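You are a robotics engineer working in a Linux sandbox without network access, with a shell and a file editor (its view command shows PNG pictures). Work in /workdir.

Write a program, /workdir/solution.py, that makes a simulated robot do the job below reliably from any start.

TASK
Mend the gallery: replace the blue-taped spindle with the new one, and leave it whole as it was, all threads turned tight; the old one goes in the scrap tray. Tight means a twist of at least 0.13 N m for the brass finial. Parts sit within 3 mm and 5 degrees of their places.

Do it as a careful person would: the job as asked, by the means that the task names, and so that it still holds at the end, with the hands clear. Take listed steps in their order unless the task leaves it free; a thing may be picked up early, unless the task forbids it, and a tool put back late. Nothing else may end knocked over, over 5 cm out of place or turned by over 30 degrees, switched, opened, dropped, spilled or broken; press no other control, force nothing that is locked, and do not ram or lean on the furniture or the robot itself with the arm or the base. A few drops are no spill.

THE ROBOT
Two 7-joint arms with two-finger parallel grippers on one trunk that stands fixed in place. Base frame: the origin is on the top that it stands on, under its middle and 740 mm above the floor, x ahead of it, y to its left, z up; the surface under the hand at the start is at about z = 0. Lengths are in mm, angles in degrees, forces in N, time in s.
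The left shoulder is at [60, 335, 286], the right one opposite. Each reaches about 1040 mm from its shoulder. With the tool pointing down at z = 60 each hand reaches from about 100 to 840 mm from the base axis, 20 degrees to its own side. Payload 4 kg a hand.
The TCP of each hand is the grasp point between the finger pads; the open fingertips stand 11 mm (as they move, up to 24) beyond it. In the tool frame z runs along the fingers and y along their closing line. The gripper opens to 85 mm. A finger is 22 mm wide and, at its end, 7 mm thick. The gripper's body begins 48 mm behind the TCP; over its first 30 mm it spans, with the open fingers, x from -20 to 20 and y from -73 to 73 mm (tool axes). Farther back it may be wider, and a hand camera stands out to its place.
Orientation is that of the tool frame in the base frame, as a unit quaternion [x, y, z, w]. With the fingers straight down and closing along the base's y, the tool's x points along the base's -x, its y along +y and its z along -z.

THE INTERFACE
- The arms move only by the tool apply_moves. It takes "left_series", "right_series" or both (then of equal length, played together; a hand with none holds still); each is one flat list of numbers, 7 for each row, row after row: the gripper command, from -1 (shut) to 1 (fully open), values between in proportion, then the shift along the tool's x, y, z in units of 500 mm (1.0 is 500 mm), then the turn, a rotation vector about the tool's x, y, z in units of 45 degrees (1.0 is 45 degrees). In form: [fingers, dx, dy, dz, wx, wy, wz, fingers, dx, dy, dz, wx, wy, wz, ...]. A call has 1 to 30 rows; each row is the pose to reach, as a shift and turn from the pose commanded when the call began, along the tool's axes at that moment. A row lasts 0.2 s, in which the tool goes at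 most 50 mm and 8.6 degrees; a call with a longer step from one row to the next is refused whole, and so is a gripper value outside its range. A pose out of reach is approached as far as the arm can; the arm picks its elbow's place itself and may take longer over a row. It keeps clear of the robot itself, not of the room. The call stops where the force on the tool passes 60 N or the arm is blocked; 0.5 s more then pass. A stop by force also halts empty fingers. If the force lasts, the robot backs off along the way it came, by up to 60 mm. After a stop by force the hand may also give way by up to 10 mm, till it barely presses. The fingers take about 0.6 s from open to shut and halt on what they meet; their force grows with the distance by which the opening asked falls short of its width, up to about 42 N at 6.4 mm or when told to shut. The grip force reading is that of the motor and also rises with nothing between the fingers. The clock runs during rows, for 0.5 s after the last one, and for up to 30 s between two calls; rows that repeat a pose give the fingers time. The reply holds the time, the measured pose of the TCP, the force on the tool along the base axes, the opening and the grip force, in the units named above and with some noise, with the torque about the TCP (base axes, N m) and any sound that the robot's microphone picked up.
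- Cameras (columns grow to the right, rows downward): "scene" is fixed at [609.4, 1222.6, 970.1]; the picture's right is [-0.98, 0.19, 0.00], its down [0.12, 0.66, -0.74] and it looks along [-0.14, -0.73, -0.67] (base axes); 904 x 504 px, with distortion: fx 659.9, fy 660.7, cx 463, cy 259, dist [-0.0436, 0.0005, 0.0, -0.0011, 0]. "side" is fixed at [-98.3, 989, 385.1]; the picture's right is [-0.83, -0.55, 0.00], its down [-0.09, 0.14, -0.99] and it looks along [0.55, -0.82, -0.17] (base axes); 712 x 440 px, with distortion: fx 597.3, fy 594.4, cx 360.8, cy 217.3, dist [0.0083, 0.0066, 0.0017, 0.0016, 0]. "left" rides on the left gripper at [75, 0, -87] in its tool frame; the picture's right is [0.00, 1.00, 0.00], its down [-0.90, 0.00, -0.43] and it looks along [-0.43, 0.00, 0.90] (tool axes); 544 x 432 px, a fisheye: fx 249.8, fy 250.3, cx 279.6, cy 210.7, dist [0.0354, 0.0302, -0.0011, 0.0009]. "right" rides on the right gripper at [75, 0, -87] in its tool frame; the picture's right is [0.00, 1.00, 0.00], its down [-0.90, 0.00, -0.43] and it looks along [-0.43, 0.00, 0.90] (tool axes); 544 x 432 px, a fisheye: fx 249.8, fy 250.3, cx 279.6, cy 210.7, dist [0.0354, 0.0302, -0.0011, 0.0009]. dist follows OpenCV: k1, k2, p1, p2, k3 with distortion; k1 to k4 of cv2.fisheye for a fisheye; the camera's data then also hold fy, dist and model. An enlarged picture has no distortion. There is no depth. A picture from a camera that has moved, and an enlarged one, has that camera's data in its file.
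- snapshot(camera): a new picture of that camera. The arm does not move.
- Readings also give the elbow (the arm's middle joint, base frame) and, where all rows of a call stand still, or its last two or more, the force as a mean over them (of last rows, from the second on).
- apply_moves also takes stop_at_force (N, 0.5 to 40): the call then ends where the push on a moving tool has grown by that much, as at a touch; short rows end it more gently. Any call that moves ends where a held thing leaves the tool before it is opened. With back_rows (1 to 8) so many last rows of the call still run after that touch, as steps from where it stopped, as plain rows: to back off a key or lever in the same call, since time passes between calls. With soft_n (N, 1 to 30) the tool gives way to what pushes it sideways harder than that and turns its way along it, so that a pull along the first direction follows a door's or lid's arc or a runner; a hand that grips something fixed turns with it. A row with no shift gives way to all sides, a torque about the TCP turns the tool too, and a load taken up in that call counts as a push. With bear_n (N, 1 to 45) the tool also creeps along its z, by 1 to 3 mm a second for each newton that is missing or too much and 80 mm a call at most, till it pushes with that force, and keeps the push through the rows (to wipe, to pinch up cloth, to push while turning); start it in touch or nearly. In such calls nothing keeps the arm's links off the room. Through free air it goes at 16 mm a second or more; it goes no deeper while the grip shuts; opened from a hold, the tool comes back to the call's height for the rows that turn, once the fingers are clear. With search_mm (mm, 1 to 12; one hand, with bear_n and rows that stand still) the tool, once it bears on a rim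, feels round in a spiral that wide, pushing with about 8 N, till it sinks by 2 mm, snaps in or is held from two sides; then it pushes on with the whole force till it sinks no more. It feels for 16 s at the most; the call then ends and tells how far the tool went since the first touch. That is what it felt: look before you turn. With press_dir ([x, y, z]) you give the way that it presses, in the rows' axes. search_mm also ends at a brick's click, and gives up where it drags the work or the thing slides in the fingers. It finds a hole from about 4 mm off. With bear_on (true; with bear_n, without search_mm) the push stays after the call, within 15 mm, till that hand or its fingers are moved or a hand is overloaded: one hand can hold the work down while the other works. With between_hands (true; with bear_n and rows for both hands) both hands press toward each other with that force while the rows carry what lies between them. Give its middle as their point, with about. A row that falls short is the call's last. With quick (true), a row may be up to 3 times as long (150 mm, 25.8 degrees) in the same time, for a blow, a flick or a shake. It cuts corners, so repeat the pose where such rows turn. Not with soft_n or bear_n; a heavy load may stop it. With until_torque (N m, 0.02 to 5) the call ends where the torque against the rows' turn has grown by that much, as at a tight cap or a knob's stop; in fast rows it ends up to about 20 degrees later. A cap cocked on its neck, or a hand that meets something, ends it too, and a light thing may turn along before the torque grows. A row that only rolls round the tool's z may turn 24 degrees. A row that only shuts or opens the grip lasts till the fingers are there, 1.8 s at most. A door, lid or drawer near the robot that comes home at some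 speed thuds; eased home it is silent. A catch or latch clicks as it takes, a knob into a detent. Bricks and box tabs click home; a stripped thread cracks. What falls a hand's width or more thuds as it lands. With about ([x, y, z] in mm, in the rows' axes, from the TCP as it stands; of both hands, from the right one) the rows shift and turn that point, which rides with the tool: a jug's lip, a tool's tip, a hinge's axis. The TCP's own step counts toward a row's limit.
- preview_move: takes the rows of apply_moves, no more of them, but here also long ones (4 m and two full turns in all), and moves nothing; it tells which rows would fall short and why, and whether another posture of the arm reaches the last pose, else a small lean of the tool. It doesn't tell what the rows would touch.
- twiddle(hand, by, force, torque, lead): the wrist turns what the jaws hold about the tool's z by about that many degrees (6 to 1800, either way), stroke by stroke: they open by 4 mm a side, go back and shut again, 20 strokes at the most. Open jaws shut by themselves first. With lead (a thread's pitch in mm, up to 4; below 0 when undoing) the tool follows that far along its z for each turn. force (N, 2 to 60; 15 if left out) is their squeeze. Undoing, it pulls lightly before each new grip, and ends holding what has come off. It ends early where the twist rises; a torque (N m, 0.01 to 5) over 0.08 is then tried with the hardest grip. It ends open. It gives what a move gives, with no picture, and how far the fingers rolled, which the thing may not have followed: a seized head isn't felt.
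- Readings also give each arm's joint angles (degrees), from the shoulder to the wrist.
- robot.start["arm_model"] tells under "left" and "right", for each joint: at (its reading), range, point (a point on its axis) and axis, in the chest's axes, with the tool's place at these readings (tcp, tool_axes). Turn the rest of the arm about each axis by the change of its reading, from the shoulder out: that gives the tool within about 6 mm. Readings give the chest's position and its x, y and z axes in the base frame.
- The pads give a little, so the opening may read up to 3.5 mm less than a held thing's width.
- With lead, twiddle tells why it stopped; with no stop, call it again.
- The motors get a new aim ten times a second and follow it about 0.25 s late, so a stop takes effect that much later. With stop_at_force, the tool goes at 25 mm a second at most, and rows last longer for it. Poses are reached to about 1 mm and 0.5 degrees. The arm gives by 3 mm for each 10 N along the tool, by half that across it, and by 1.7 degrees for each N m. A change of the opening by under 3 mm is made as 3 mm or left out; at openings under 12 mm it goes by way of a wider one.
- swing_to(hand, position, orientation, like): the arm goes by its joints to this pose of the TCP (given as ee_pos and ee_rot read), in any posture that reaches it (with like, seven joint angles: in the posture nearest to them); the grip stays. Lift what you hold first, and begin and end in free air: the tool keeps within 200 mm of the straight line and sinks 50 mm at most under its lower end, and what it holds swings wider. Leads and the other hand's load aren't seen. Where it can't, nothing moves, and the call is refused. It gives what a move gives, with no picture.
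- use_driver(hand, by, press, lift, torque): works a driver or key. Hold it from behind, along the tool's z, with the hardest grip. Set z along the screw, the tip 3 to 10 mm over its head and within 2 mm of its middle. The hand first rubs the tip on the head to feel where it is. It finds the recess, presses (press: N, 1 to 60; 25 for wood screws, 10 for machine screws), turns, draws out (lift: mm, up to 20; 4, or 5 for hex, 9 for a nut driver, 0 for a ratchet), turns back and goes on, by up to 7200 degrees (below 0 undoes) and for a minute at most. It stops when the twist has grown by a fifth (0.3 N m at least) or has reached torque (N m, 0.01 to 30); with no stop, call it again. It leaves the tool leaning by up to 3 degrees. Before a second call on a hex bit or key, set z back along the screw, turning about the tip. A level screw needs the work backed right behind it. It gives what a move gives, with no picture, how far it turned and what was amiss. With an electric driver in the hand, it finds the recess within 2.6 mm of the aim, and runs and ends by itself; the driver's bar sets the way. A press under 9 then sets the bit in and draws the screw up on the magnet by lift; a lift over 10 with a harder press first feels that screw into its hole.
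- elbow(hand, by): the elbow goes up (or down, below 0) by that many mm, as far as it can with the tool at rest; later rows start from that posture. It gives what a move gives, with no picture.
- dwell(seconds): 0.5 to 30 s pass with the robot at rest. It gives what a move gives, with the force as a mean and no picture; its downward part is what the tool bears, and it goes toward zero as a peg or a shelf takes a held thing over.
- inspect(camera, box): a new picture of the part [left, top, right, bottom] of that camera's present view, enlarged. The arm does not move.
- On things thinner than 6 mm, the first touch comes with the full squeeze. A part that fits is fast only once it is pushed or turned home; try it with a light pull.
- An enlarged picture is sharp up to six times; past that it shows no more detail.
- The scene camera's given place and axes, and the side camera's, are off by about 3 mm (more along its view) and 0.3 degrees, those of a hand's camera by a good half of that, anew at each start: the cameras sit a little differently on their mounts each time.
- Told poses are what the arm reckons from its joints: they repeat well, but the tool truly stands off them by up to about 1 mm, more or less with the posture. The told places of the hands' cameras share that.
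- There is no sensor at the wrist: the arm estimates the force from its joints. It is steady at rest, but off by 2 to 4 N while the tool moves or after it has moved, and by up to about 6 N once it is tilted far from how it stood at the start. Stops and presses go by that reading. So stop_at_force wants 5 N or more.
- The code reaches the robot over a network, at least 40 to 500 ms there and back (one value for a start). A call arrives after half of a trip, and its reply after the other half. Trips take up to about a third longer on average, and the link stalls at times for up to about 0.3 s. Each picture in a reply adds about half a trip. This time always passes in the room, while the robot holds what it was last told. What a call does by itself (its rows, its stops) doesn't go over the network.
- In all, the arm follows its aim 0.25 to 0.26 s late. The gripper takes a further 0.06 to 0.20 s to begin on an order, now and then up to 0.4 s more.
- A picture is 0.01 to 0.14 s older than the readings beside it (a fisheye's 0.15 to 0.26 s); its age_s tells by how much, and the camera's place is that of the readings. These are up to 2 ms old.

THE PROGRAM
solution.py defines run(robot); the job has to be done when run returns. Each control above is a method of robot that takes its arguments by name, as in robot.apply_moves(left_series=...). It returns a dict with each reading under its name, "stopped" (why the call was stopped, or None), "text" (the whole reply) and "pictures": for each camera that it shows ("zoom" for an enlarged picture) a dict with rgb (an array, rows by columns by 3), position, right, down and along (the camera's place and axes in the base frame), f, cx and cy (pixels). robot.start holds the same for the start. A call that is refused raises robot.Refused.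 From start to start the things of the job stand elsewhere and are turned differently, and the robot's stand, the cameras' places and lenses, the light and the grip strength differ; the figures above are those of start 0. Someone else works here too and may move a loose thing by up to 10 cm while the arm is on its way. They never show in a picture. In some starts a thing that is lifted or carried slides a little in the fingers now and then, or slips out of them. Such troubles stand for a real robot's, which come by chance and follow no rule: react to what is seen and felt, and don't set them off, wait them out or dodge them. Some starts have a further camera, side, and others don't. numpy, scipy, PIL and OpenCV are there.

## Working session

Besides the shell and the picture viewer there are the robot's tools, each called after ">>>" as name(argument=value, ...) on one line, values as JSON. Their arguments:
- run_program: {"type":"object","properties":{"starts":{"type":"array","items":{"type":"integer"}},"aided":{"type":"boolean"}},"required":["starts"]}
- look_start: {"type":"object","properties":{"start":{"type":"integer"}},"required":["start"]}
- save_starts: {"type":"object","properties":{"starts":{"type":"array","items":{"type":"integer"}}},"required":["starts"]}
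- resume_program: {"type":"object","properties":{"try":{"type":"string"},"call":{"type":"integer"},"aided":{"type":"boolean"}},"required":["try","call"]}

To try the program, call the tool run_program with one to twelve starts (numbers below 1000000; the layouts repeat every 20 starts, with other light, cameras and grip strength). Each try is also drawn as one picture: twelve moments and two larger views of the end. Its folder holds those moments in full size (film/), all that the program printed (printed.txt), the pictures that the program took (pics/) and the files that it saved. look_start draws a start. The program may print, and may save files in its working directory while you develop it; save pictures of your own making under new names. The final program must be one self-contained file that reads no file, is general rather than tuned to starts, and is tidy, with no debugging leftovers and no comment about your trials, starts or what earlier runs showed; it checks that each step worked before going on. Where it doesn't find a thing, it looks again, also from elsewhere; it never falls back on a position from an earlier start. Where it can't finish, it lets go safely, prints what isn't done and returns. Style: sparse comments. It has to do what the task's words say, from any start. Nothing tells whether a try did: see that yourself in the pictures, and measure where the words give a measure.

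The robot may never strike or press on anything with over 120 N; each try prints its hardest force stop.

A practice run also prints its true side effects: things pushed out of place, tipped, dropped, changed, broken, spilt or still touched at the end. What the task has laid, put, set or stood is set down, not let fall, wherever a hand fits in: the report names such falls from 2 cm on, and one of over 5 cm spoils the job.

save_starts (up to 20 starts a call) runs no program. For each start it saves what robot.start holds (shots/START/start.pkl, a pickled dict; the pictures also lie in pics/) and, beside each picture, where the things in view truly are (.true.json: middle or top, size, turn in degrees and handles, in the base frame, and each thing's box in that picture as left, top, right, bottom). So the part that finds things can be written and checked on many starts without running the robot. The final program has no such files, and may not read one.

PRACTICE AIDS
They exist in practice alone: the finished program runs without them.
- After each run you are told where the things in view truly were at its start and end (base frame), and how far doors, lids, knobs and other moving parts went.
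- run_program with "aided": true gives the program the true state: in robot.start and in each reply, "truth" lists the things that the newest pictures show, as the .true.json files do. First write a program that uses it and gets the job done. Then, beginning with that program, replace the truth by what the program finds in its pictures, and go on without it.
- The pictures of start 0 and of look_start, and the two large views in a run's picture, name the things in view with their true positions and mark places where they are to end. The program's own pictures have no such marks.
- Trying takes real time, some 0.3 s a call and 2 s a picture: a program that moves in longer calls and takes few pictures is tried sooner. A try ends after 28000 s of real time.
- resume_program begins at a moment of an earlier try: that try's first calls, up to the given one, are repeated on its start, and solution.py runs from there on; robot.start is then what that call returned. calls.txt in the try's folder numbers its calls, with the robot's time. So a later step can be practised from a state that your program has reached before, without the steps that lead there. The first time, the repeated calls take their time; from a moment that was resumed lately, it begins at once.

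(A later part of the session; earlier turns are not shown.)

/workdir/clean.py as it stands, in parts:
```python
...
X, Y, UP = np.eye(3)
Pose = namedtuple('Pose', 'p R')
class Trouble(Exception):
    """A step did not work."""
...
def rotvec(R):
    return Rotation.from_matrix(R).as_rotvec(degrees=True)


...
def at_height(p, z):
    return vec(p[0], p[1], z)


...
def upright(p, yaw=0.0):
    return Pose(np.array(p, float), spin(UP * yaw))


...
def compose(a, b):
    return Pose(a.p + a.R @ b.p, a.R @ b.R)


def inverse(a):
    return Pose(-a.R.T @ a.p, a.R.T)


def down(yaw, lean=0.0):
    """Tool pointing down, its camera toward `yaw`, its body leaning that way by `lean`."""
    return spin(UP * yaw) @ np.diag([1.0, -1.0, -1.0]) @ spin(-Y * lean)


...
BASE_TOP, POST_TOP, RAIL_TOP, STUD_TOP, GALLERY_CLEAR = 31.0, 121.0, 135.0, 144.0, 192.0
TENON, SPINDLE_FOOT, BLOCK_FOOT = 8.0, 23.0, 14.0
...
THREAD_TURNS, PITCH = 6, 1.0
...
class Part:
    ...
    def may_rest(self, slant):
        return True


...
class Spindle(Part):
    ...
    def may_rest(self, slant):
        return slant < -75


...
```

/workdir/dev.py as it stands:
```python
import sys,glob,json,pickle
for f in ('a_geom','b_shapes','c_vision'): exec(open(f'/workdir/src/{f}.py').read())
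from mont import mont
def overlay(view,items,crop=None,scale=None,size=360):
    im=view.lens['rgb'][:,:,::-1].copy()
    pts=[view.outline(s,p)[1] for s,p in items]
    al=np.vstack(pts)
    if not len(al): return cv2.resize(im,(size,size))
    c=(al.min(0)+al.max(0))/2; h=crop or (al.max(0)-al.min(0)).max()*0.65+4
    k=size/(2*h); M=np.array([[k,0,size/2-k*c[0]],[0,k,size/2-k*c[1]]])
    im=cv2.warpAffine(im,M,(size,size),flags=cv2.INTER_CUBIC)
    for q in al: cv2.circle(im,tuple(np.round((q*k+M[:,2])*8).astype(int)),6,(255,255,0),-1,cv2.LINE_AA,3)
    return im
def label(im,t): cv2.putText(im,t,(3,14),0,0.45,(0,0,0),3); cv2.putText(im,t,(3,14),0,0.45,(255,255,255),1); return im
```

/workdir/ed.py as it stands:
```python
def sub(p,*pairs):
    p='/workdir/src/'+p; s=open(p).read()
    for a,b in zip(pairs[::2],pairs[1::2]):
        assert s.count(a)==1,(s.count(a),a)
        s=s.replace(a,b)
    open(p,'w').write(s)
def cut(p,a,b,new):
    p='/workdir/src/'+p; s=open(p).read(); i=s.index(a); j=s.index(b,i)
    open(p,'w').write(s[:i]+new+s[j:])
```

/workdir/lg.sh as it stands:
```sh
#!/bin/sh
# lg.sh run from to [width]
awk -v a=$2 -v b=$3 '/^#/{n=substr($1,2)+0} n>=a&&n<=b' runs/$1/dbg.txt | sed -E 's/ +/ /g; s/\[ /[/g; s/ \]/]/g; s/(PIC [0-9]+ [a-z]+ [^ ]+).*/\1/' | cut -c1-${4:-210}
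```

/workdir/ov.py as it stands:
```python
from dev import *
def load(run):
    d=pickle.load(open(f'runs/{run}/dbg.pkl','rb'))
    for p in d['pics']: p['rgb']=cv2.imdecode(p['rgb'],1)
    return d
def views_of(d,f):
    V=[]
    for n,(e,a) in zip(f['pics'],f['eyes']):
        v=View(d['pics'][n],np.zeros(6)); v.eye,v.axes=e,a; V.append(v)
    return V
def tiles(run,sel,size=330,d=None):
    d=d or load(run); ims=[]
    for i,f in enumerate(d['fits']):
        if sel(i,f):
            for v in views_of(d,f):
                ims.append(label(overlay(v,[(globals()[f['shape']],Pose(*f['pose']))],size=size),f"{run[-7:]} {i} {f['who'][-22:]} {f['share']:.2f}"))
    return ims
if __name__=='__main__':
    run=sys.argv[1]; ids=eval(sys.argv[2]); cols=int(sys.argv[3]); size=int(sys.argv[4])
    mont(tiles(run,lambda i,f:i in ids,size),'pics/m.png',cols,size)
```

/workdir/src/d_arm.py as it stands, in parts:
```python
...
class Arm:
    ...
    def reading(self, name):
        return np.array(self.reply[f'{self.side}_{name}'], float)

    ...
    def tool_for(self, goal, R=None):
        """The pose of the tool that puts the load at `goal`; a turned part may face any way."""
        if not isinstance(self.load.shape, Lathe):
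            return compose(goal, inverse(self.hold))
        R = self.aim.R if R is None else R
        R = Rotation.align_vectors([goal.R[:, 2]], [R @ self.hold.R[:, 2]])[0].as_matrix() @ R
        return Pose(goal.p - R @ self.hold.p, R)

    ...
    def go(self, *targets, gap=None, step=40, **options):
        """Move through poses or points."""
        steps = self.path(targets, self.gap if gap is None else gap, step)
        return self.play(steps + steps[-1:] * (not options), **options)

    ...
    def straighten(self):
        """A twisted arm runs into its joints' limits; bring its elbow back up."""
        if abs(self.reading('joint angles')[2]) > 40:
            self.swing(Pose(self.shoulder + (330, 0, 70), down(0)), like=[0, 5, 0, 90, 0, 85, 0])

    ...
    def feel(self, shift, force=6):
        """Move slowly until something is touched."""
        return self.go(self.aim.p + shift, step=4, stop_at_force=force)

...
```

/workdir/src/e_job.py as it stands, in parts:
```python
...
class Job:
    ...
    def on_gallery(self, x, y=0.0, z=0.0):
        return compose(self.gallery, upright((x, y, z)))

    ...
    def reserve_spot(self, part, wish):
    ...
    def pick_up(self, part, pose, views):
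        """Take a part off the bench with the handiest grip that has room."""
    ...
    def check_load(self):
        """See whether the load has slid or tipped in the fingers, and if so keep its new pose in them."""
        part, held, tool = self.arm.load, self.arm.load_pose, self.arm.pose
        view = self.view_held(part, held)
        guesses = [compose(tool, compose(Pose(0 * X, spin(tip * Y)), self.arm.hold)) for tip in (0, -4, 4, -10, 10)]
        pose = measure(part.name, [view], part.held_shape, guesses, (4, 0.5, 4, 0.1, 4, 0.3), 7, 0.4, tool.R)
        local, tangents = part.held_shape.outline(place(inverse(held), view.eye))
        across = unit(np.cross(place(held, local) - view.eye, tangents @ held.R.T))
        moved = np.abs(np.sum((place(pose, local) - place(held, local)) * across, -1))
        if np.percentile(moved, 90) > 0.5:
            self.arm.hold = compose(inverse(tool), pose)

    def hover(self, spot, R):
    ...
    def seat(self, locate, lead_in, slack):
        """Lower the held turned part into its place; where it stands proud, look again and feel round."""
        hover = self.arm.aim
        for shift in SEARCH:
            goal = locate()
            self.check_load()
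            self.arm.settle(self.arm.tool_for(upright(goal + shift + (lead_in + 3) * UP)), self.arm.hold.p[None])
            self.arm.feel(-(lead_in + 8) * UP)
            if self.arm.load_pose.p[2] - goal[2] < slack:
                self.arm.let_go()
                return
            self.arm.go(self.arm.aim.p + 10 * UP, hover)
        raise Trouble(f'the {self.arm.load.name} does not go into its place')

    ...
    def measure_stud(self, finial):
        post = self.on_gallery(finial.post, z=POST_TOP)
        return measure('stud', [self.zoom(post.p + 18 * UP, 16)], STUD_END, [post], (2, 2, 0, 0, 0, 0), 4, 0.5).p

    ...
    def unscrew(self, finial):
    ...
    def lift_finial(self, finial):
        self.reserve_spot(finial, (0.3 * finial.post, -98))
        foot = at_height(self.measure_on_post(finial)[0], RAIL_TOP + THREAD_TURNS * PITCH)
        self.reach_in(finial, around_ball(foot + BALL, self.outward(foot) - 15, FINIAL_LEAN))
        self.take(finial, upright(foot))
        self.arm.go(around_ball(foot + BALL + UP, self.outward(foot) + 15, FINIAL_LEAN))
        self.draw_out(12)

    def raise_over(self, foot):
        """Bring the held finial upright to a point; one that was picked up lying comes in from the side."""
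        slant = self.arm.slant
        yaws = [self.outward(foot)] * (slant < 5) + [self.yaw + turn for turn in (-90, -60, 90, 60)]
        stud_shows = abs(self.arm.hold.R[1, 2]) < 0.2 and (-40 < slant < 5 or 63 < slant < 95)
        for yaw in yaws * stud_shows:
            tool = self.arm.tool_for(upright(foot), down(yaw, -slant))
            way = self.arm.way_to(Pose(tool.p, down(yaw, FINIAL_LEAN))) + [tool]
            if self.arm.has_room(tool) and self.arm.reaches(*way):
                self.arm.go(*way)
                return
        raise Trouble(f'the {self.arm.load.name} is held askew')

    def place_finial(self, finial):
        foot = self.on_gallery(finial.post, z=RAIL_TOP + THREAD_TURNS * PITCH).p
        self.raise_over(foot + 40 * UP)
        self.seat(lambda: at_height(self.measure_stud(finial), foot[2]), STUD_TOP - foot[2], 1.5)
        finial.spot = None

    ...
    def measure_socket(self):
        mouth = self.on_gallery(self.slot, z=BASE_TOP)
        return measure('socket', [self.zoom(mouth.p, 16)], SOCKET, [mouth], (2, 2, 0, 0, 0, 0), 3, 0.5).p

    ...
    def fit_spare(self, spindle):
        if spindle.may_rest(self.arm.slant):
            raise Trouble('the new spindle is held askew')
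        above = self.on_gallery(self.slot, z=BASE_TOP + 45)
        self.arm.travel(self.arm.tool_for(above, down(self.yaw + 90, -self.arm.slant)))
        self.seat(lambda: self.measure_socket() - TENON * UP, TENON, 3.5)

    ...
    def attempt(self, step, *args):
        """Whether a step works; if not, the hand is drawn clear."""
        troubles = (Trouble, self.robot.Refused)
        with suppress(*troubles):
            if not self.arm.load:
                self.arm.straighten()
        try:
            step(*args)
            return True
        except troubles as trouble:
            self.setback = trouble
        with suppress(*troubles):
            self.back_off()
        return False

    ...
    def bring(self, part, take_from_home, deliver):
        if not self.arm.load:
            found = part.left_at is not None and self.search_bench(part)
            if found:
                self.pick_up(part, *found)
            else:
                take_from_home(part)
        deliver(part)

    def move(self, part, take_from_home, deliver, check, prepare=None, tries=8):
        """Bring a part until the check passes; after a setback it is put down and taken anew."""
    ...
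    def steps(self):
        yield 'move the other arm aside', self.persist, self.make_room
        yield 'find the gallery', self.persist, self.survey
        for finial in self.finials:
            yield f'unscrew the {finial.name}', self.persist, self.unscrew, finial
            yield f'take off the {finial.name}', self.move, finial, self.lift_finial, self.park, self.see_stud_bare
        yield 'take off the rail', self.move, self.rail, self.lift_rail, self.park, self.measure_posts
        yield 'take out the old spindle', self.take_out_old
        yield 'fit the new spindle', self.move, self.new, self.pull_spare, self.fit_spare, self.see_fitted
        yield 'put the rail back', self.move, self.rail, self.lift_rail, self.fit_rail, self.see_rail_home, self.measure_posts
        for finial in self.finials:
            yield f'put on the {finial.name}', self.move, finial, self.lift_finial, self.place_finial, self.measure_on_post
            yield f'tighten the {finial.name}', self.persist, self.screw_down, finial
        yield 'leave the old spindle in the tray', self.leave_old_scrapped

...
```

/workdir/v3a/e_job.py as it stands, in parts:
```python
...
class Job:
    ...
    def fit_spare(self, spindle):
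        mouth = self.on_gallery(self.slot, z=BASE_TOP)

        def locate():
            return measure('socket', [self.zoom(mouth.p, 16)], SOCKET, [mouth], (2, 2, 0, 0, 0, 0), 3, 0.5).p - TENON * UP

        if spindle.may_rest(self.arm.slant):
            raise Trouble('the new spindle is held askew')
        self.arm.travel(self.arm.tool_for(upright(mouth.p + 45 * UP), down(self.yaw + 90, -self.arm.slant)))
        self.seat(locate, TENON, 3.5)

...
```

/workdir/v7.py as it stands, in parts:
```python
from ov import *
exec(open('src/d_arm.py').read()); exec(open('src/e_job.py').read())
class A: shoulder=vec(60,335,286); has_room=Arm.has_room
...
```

View /workdir/pics/m.png

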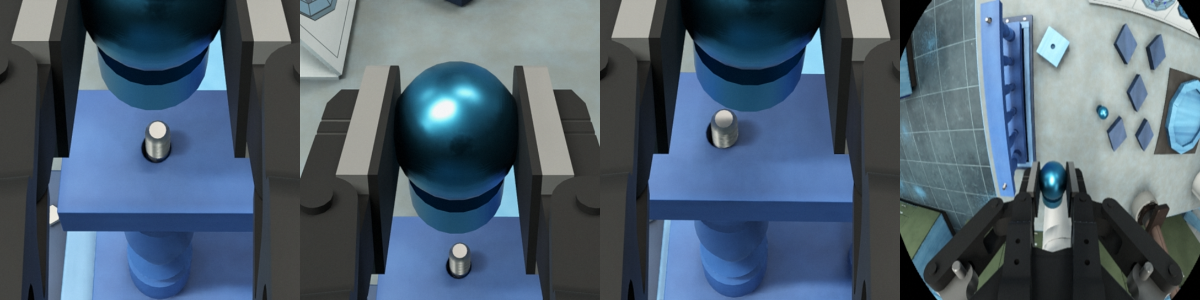

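```bash
cd /workdir && echo "height before lift:"; grep -h -E "FIT.* lift_finial/measure_on_post" runs/02[1-4]_*/dbg.txt | sed -E 's/ +/ /g; s/\[ /[/g' | awk '$NF>0.6{gsub("]","",$7); printf "%s ",$7}' | tr ' ' '\n' | awk 'NR%3==0' | sort -n | awk '{a[NR]=$1} END{print NR,a[1],a[2],a[3],a[int(NR/2)],a[NR]}'; echo "seated:"; grep -h -E "FIT.* unscrew/measure_on_post" runs/02[1-4]_*/dbg.txt | sed -E 's/ +/ /g; s/\[ /[/g' | awk '$NF>0.6{gsub("]","",$7); if($7<137)print $7}' | sort -n | awk '{a[NR]=$1} END{print NR,a[1],a[int(NR/2)],a[NR]}';  echo "placed:"; grep -h -E "FIT [0-9]+ measure_on_post" runs/02[1-4]_*/dbg.txt | sed -E 's/ +/ /g; s/\[ /[/g' | awk '$NF>0.6{gsub("]","",$7); print $7}' | sort -n | awk '{a[NR]=$1} END{print NR,a[1],a[int(NR/10)],a[int(NR/2)],a[NR]}'; echo touch; grep -h "place_finial/seat/feel" runs/02[1-4]_*/dbg.txt | sed -E 's/ +/ /g; s/\[ /[/g; s/ \]/]/g' | awk '{printf "%s ",$6}'; echo; ./lg.sh 024_start12 296 320 175 | grep -v -E "PIC|settle|search_bench \["
```

```text
height before lift:
35 140.18 140.19 140.44 140.92 141.68
seated:
101 133.66 134.9 135.66
placed:
65 139.61 140.3 140.94 141.63
touch
174.5] 173.9] 174.2] 173.4] 174.3] 175.2] 174.8] 177.5] 175.6] 173.8] 174.3] 173.5] 174.] 168.1] 172.1] 173.7] 174.2] 173.5] 171.3] 171.] 173.5] 173.] 172.4] 173.7] 176.7] 170.9] 167.9] 172.1] 167.8] 
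 FIT 104 search_bench/pose_at_rest RAIL [342.92 50.39 0.] d [-1.08 -1.61 0.] rot [0. 0. -0.75] share 0.82
 FIT 105 search_bench/pose_at_rest RAIL [343.85 50.23 -0.86] d [0.93 -0.16 -0.86] rot [-1.68 -0.14 -0.05] share 0.88
#299 PREVIEW every row is in reach
#300 755.2 pick_up/reach_in [355.2 51.4 214.1] e [0.5 0.3 -0.9] yaw 3.5 [-12.1 -0.6] F [-0.2, -0.9, 0.0] Mz -0.03 w 46.1 0.1 j [52 26 22 94 -17 73 -29] 
#302 766.5 pick_up/reach_in/feel [354.3 51.5 24.1] e [-0.4 0.4 -0.7] yaw 3.5 [-12. -0.6] F [-1.2, -0.3, 1.7] Mz 0.12 w 46.1 0.1 j [48 44 16 106 -26 45 -18] 
#304 769.8 pick_up/take/grip [355. 51.1 25.5] e [0.3 -0. 0.7] yaw 3.5 [-11.8 -0.8] F [-1.9, -1.1, 4.2] Mz -0.01 w 30.1 30.0 j [48 43 16 106 -26 45 -18] 
 FIT 106 pick_up/take RAIL_FRONT [343.94 50.07 0.] d [1.02 -0.32 0.] rot [0. 0. -0.11] share 0.45
#306 773.5 fit_rail [360.6 199.2 194.] e [0.4 0.4 -0.5] yaw 0.0 [-12. 0.1] F [-0.6, -1.1, 0.6] Mz 0.13 w 30.1 30.6 j [40 20 26 108 -12 66 -8] 
 FIT 107 fit_rail/check_load RAIL_FRONT [349.19 199.3 168.3] d [-0.25 0.36 -0.22] rot [-0.03 0.29 -0.1] share 0.95
 FIT 108 fit_rail/check_load RAIL_FRONT [349.19 199.3 168.33] d [1.49 0.36 -1.03] rot [-0.03 -3.69 -0.11] share 0.95
 FIT 109 fit_rail/check_load RAIL_FRONT [349.2 199.3 168.26] d [-2.05 0.36 0.46] rot [-0.03 4.26 -0.1] share 0.93
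 FIT 110 fit_rail/check_load RAIL_FRONT [350.27 199.22 179.81] d [5.08 0.28 8.97] rot [-0.02 5.14 -0.06] share 0.36
 FIT 111 fit_rail/check_load RAIL_FRONT [350.01 199.22 165.37] d [-4.03 0.28 -1.6] rot [0.03 6.73 0.11] share 0.43
 MOVED False [-5.6 0.3 27.2] slant -11.9 hold [-5.6 0.3 27.2]
#308 775.9 fit_rail [360.4 289.5 193.9] e [0.2 0.7 -0.6] yaw -0.1 [-11.7 -0.2] F [-0.1, -1.3, 0.0] Mz -0.16 w 30.1 29.8 j [29 17 29 112 -9 65 5] 
 FIT 112 fit_rail/hole_shift RAIL_HOLE [348.63 288.71 147.72] d [-0.42 -0.06 0.] rot [0. 0. 0.] share 0.88
#313 782.6 fit_rail/feel [359.7 288.8 163.3] e [-0.5 -0. -0.2] yaw -0.1 [-12. 0.4] F [-0.8, -1.1, 1.4] Mz -0.08 w 30.1 29.7 j [28 20 28 115 -11 60 6] 
 FIT 113 fit_rail/hole_shift RAIL_HOLE [348.71 288.93 137.82] d [0.16 0.27 0.] rot [0. 0. 0.] share 0.72
#315 785.1 fit_rail/feel [360.4 288.6 154.1] e [0.2 -0.2 -0.] yaw -0.1 [-12. 0.4] F [-1.7, -0.3, 1.8] Mz 0.02 w 30.1 29.6 j [28 21 28 116 -11 58 7] stopped in row 5 (left hand
#316 787.5 fit_rail [359.7 288.8 188.6] e [-0.5 -0. -0.4] yaw -0.1 [-12. 0.2] F [-0.5, -1.4, -0.9] Mz -0.26 w 30.1 29.7 j [29 18 28 113 -9 64 4] 
#317 789.0 back_off [359.4 288.7 217.4] e [-0.8 -0.1 -0.1] yaw -0.1 [-12. 0.2] F [-1.0, -0.6, -0.8] Mz -0.23 w 30.1 30.0 j [29 15 28 110 -8 69 3] 
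FAILED bring rail | the rail does not go onto its studs | t 789.0 #317
#318 791.1 park/reserve_spot [328.6 197.9 259.5] e [-0.5 -0.6 -0.5] yaw 0.2 [-0.1 0.2] F [0.2, -0.1, -0.3] Mz -0.11 w 30.1 29.7 j [44 2 19 114 0 64 -25] 
 FIT 114 park/reserve_spot/choose_spot/spare_in SPINDLE [272.3 157.53 14.] d [0.3 -8.47 0.] rot [0. 0. 0.] share 0.17
 FIT 115 park/reserve_spot/choose_spot/spare_in SPINDLE [86.28 198.77 14.] d [-5.72 -5.23 0.] rot [0. 0. 0.] share 0.14
 FIT 116 park/reserve_spot/choose_spot/spare_in SPINDLE [200.19 156.79 14.] d [-5.81 -9.21 0.] rot [0. 0. 0.] share 0.44
#320 794.1 park/reserve_spot [328.6 47.7 258.9] e [-0.6 -0.8 -1.1] yaw 0.1 [-0.2 0.2] F [-0.8, -0.8, -0.2] Mz 0.01 w 30.1 29.5 j [57 14 13 100 -3 67 -43] 
```

```bash
cd /workdir && python3 -c "
from ov import *
d=load('024_start12'); f=d['fits'][104]
a=d['pics'][f['pics'][0]]['rgb']
P=[p for p in d['pics'] if p['who'].endswith('see_fitted')][-1]['rgb']
Q=[p for p in d['pics'] if p['who'].endswith('hole_shift')][1]['rgb']
cv2.imwrite('pics/m.png',np.hstack([cv2.resize(x,(400,400)) for x in (a,P,Q)])[...,::-1])
print([(f['who'],f['pose'][0].round(1),rotvec(f['pose'][1]).round(1),f['share']) for f in d['fits'] if f['who'].endswith('see_fitted')])
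"
```

```text
[('see_fitted', array([324.8, 288.2,  23. ]), array([-2.2, -0.4,  0.1]), np.float64(0.08074534161490683)), ('see_fitted', array([324.7, 287.9,  22.9]), array([-2.3, -0.2,  0.1]), np.float64(0.10191082802547771)), ('see_fitted', array([327.9, 288.7,  22.3]), array([-0.5, -0.4,  0.1]), np.float64(0.9239766081871345))]
```

View /workdir/pics/m.png

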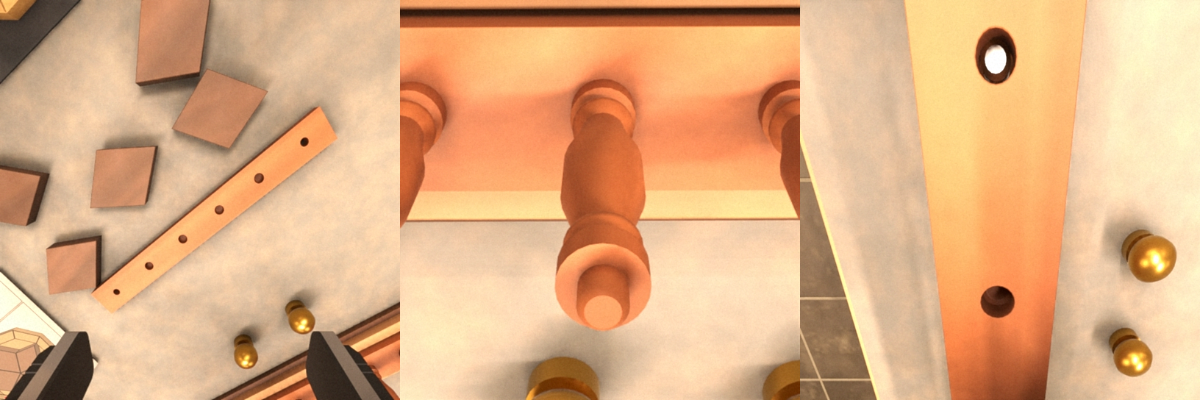

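```bash
cd /workdir && ./lg.sh 024_start1 191 198 330 | grep -v -E "PIC|FIT"| cut -c1-330; ./lg.sh 024_start9 404 407 250 | grep -v -E "PIC|FIT" | tail -3; ./lg.sh 024_start9 434 436 250 | grep -v -E "PIC|FIT" | tail -3;  python3 - <<'EOF'
from ed import *
sub('d_arm.py',
'''        """A twisted arm runs into its joints' limits; bring its elbow back up."""
        if abs(self.reading('joint angles')[2]) > 40:
''','''        """A twisted arm runs into its joints' limits; bring its elbow back up and its hand down."""
        if abs(self.reading('joint angles')[2]) > 40 or self.aim.R[2, 2] > -0.7:
''')
sub('e_job.py',
'''        """See whether the load has slid or tipped in the fingers, and if so keep its new pose in them."""
''','''        """Whether the load has slid or tipped in the fingers; if so, its new pose in them is kept."""
''',
'''        if np.percentile(moved, 90) > 0.5:
            self.arm.hold = compose(inverse(tool), pose)
''','''        if np.percentile(moved, 90) < 0.5:
            return False
        self.arm.hold = compose(inverse(tool), pose)
        return True

    def gauge_load(self, point):
        """A picture tells little of the load's distance; touch a point of known height with its foot."""
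        hover = self.arm.aim
        self.arm.go(self.arm.tool_for(upright(point + 7 * UP)))
        if self.arm.feel(-14 * UP):
            held = self.arm.load_pose
            ray = held.p - compose(self.arm.pose, self.camera).p
            held = Pose(held.p + ray * (point[2] - held.p[2]) / ray[2], held.R)
            self.arm.hold = compose(inverse(self.arm.pose), held)
        self.arm.go(at_height(self.arm.aim.p, hover.p[2]), hover)
''',
'''            goal = locate()
            self.check_load()
''','''            goal = locate()
''',
'''        self.reserve_spot(finial, (0.3 * finial.post, -98))
''','''        if finial.left_at is not None:
            self.unscrew(finial)
        self.reserve_spot(finial, (0.3 * finial.post, -98))
''',
'''        stud_shows = abs(self.arm.hold.R[1, 2]) < 0.2 and (-40 < slant < 5 or 63 < slant < 95)
        for yaw in yaws * stud_shows:
''','''        stud_shows = abs(self.arm.hold.R[1, 2]) < 0.2 and (-40 < slant < 5 or 63 < slant < 95)
        for yaw in yaws if stud_shows else ():
''',
'''        foot = self.on_gallery(finial.post, z=RAIL_TOP + THREAD_TURNS * PITCH).p
        self.raise_over(foot + 40 * UP)
        self.seat(lambda: at_height(self.measure_stud(finial), foot[2]), STUD_TOP - foot[2], 1.5)
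''','''        """Once on its thread, a finial would lift the gallery with it, so its height has to be right."""
        foot = self.on_gallery(finial.post, z=RAIL_TOP + THREAD_TURNS * PITCH).p

        def locate():
            if self.check_load() or self.arm.slant > 5:
                self.gauge_load(self.on_gallery(0.75 * finial.post, z=RAIL_TOP).p)
            return at_height(self.measure_stud(finial), foot[2])

        self.raise_over(foot + 40 * UP)
        self.seat(locate, STUD_TOP - foot[2], 1.7)
''',
'''        if spindle.may_rest(self.arm.slant):
            raise Trouble('the new spindle is held askew')
''','''        def locate():
            self.check_load()
            return self.measure_socket() - TENON * UP

        if spindle.may_rest(self.arm.slant):
            raise Trouble('the new spindle is held askew')
''',
'self.seat(lambda: self.measure_socket() - TENON * UP, TENON, 3.5)','self.seat(locate, TENON, 3.5)',
'''        troubles = (Trouble, self.robot.Refused)
        with suppress(*troubles):
            if not self.arm.load:
''','''        troubles = (Trouble, ValueError, self.robot.Refused)
        with suppress(*troubles):
            if self.arm.load is not self.rail:
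''',
'''            if found:
                self.pick_up(part, *found)
            else:
                take_from_home(part)
''','''            if found:
                self.pick_up(part, *found)
            elif take_from_home:
                take_from_home(part)
            else:
                raise Trouble(f'the {part.name} was not found')
''',
'self.move, finial, self.lift_finial, self.place_finial,','self.move, finial, None, self.place_finial,')
EOF
sh mk.sh
```

```text
#192 480.0 scrap/find_tray [515.6 155.1 319.3] e [0. 0. 0.] yaw -196.3 [-22.1 6.5] F [0.3, 0.7, 0.2] Mz 0.0 w 14.8 42.9 j [16 46 -13 41 6 118 171] left hand out of reach, approached as far as the arm can: row 8 (row 8: joint 6 at its end (1 is at the shoulder); short by 11.0 mm and 1.0 degrees)
#193 481.0 take_out_old/scrap_old/back_off [515.6 155.1 319.3] e [0. 0. 0.] yaw -196.3 [-22.1 6.5] F [0.0, 0.8, 0.3] Mz 0.0 w 14.8 43.0 j [16 46 -13 41 6 118 171] 
FAILED bring old spindle | a pose is out of reach | t 481.0 #193
#194 481.8 scrap/find_tray [515.4 155.6 324.3] e [0. 0. 0.] yaw -196.3 [-21.7 6.3] F [-0.9, 1.3, 0.5] Mz 0.08 w 14.8 42.8 j [19 45 -2 41 -1 117 176] left hand out of reach, approached as far as the arm can: row 1 (row 1: joint 6, 7 at its end (1 is at the shoulder); short by 6.0 mm and 0.0 degrees)
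#195 482.8 take_out_old/scrap_old/back_off [515.4 155.4 324.] e [0. -0.2 -0.3] yaw -196.4 [-21.7 6.3] F [-0.6, 1.3, 0.4] Mz 0.09 w 14.8 43.1 j [19 45 -2 41 -1 118 175] 
FAILED bring old spindle | a pose is out of reach | t 482.8 #195
#197 491.8 scrap/find_tray [564. 260.4 329.8] e [-0.8 -0.3 -0.2] yaw 90.4 [-0. 0.2] F [1.4, -2.3, 0.9] Mz 0.13 w 14.8 42.3 j [35 33 51 67 -25 91 -79] 
#406 931.6 back_off/grip [338.1 139.5 172.3] e [0.1 0.1 -0.3] yaw -96.0 [1.6 14.3] F [2.7, -0.7, -0.1] Mz 0.13 w 12.0 0.1 j [-90 -39 -105 110 -26 64 90] 
#407 933.0 back_off [338.7 139.5 216.] e [0.7 0.1 -0.1] yaw -96.0 [1.6 14.3] F [2.3, 0.3, -1.9] Mz -0.08 w 12.0 0.1 j [-87 -36 -101 106 -22 70 88] 
FAILED bring near finial | the near finial slipped out of the fingers | t 933.0 #407
#434 983.3 pick_up/take/grip [442.9 146.2 27.3] e [-0.6 0.3 0.1] yaw -25.0 [-13.4 6.1] F [0.7, 0.3, -0.4] Mz -0.12 w 25.6 44.1 j [-3 59 -50 93 43 66 -37] 
#436 985.2 back_off [443.1 147.2 118.2] e [0. 0. 0.] yaw -25.0 [-13.6 6.2] F [1.9, -0.3, -0.4] Mz -0.24 w 0.0 31.8 j [-5 52 -56 89 37 77 -34] stopped in row 5 (left hand): the held thing left the tool; the commanded pose is now the measured one
FAILED bring near finial | the near finial is held askew | t 985.2 #436
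1389 clean.py
```

```bash
cd /workdir && wc -l src/*.py && cat mk.sh && cat src/a_geom.py src/b_shapes.py
```

```text
   81 src/a_geom.py
  119 src/b_shapes.py
  390 src/c_vision.py
  163 src/d_arm.py
  636 src/e_job.py
   72 src/z_debug.py
 1461 total
cd /workdir; cat src/[a-e]_*.py > clean.py; cat clean.py src/z_debug.py > solution.py; python3 -c "import ast;ast.parse(open('solution.py').read())"; wc -l clean.py
"""Replace the blue-taped spindle of the gallery, with the left arm and its camera."""
import math
from collections import namedtuple
from contextlib import suppress
from itertools import product

import cv2
import numpy as np
from scipy.optimize import least_squares
from scipy.spatial.transform import Rotation

X, Y, UP = np.eye(3)
Pose = namedtuple('Pose', 'p R')


class Trouble(Exception):
    """A step did not work."""


def vec(*values):
    return np.array(values, float)


def grid(xs, ys, zs=(0,)):
    return np.array(list(product(xs, ys, zs)), float)


def unit(v):
    return v / (np.linalg.norm(v, axis=-1, keepdims=True) + 1e-12)


def spin(rotvec):
    return Rotation.from_rotvec(rotvec, degrees=True).as_matrix()


def rotvec(R):
    return Rotation.from_matrix(R).as_rotvec(degrees=True)


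def azimuth(v):
    return math.degrees(math.atan2(v[1], v[0]))


def at_height(p, z):
    return vec(p[0], p[1], z)


def apart(a, b):
    """Distance on the level."""
    return np.linalg.norm((a - b)[..., :2], axis=-1)


def nearest_turn(angle, to, period=360):
    return to + (angle - to + period / 2) % period - period / 2


def upright(p, yaw=0.0):
    return Pose(np.array(p, float), spin(UP * yaw))


def place(pose, points):
    return pose.p + points @ pose.R.T


def compose(a, b):
    return Pose(a.p + a.R @ b.p, a.R @ b.R)


def inverse(a):
    return Pose(-a.R.T @ a.p, a.R.T)


def down(yaw, lean=0.0):
    """Tool pointing down, its camera toward `yaw`, its body leaning that way by `lean`."""
    return spin(UP * yaw) @ np.diag([1.0, -1.0, -1.0]) @ spin(-Y * lean)


def heading(R):
    q = Rotation.from_matrix(R @ down(0).T).as_quat()
    return math.degrees(2 * math.atan2(q[2], q[3]))


# ---------------------------------------------------------------- shapes

class Lathe:
    """A turned part, given by (z, radius) corners from foot to top."""

    def __init__(self, *corners):
        self.corners = np.array(corners, float)
        self.length = self.corners[-1, 0]
        line = np.vstack([[self.corners[0, 0], 0], self.corners, [self.length, 0]])
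        rows, before = [], None
        for a, b in zip(line, line[1:]):
            slope = math.atan2(a[1] - b[1], b[0] - a[0])
            if before is not None:
                rows += [(*a, s) for s in np.linspace(before, slope, 6)]
            rows += [(*c, slope) for c in np.linspace(a, b, 2 + int(np.linalg.norm(b - a)))]
            before = slope
        z, r, slope = np.array(rows).T[:, :, None]
        around = np.linspace(0, 2 * np.pi, 73)[None]
        cos, sin, one = np.cos(around), np.sin(around), np.ones_like(around)
        self.skin = np.stack([r * cos, r * sin, z * one], -1)
        self.normals = np.stack([np.cos(slope) * cos, np.cos(slope) * sin, np.sin(slope) * one], -1)
        self.hull = self.skin[::3, ::6].reshape(-1, 3)

    def contains(self, points):
        radius = np.interp(points[..., 2], *self.corners.T, left=0, right=0)
        return np.hypot(points[..., 0], points[..., 1]) < radius

    def outline(self, eye):
        """Points of the silhouette seen from `eye`, and its tangents there."""
        facing = np.sum((eye - self.skin) * self.normals, -1)
        both = np.concatenate([self.skin, self.normals], -1)
        found = []
        for f, g in ((facing, both), (facing.T, both.swapaxes(0, 1))):
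            flips = f[:-1] * f[1:] < 0
            share = (f[:-1][flips] / (f[:-1][flips] - f[1:][flips]))[:, None]
            found.append(g[:-1][flips] * (1 - share) + g[1:][flips] * share)
        points, normals = np.hsplit(np.vstack(found), 2)
        keep = np.unique(np.round(points / 0.8), axis=0, return_index=True)[1]
        points, normals, rays = points[keep], unit(normals[keep]), unit(points[keep] - eye)
        along = np.arange(-self.length, self.length, 0.7)[:, None, None]
        free = ~self.contains(points + 0.4 * normals + along * rays).any(0)
        return points[free], np.cross(normals, rays)[free]


class Edges:
    """Fixed edges: points with their tangents."""

    def __init__(self, points, tangents):
        self.points, self.tangents = points, tangents

    def outline(self, eye):
        return self.points, self.tangents


class Group:
    def __init__(self, *members):
        self.members = members

    def outline(self, eye):
        return [np.vstack(part) for part in zip(*[member.outline(eye) for member in self.members])]


class Slab:
    """A box on z = 0: the edges of its top, and the foot of each side that faces the eye."""

    def __init__(self, length, width, height):
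        self.top, self.foot = rectangle(length, width, height), rectangle(length, width, 0)
        self.hull = grid((-length / 2, length / 2), (-width / 2, width / 2), (0, height))

    def outline(self, eye):
        points, tangents = self.foot.outline(eye)
        seen = np.sum((eye - points) * np.cross(tangents, UP), -1) > 0
        return Group(self.top, Edges(points[seen], tangents[seen])).outline(eye)


def circle(centre, radius):
    angles = np.linspace(0, 2 * np.pi, 40, endpoint=False)
    out = np.outer(np.cos(angles), X) + np.outer(np.sin(angles), Y)
    return Edges(np.add(centre, radius * out), np.cross(UP, out))


def line(a, b):
    points = np.linspace(a, b, int(math.dist(a, b) / 2))[1:-1]
    return Edges(points, 0 * points + unit(np.subtract(b, a)))


def rectangle(length, width, z):
    corners = [(x * length / 2, y * width / 2, z) for x, y in ((1, 1), (-1, 1), (-1, -1), (1, -1), (1, 1))]
    return Group(*map(line, corners, corners[1:]))


def hand_points(gap):
    """Points on the fingers, the gripper's body and its camera, in the tool frame."""
    fingers = grid((-11, 11), np.outer((-1, 1), (gap / 2 + 2, gap / 2 + 10)).flat, (22, 0, -20, -40))
    body = grid((-24, 24), range(-72, 73, 12), (-48, -90))
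    return np.vstack([fingers, body, grid((58, 92), (-20, 0, 20), (-70, -105))])


WRIST = np.vstack([circle((0, 0, z), 45).points[::4] for z in range(-120, -271, -30)])
POST_X = 112.0
SLOTS = (-66.0, -22.0, 22.0, 66.0)
BASE_TOP, POST_TOP, RAIL_TOP, STUD_TOP, GALLERY_CLEAR = 31.0, 121.0, 135.0, 144.0, 192.0
TENON, SPINDLE_FOOT, BLOCK_FOOT = 8.0, 23.0, 14.0
BALL = 26.0 * UP
THREAD_TURNS, PITCH = 6, 1.0
FINIAL_LEAN = 8.0

FINIAL = Lathe((0, 11), (11, 11), (11.01, 6), (14, 6), (18, 11.5), (22, 13), (30, 13), (36, 9.7), (40, 2.8))
SPINDLE = Lathe((0, 3), (1, 4), (8, 4), (8.01, 7.5), (15, 7.5), (17, 5), (20.3, 6.8), (21.7, 6.8), (25, 4.9),
                (33.5, 5.9), (43.5, 7.9), (61.5, 7.9), (72, 5.9), (80.2, 4.9), (83.5, 6.8), (85, 6.8),
                (88.2, 5), (90.3, 7.5), (98, 7.5), (98.01, 4), (105, 4), (106, 3))
POST = Group(Lathe((0, 2.9), (22, 2.9), (23, 2)), circle((0, 0, 0), 11))
STUD_END = Group(Lathe((14, 2.9), (22, 2.9), (23, 2)), circle((0, 0, 23), 2))
RAIL = Slab(270, 30, 14)
RAIL_HOLE = circle((POST_X, 0, 14), 3.63)
RAIL_FRONT = Group(RAIL_HOLE, *[line((28, y, 14), (135, y, 14)) for y in (-15, 15)])
SOCKET = circle((0, 0, 0), 4.4)
```

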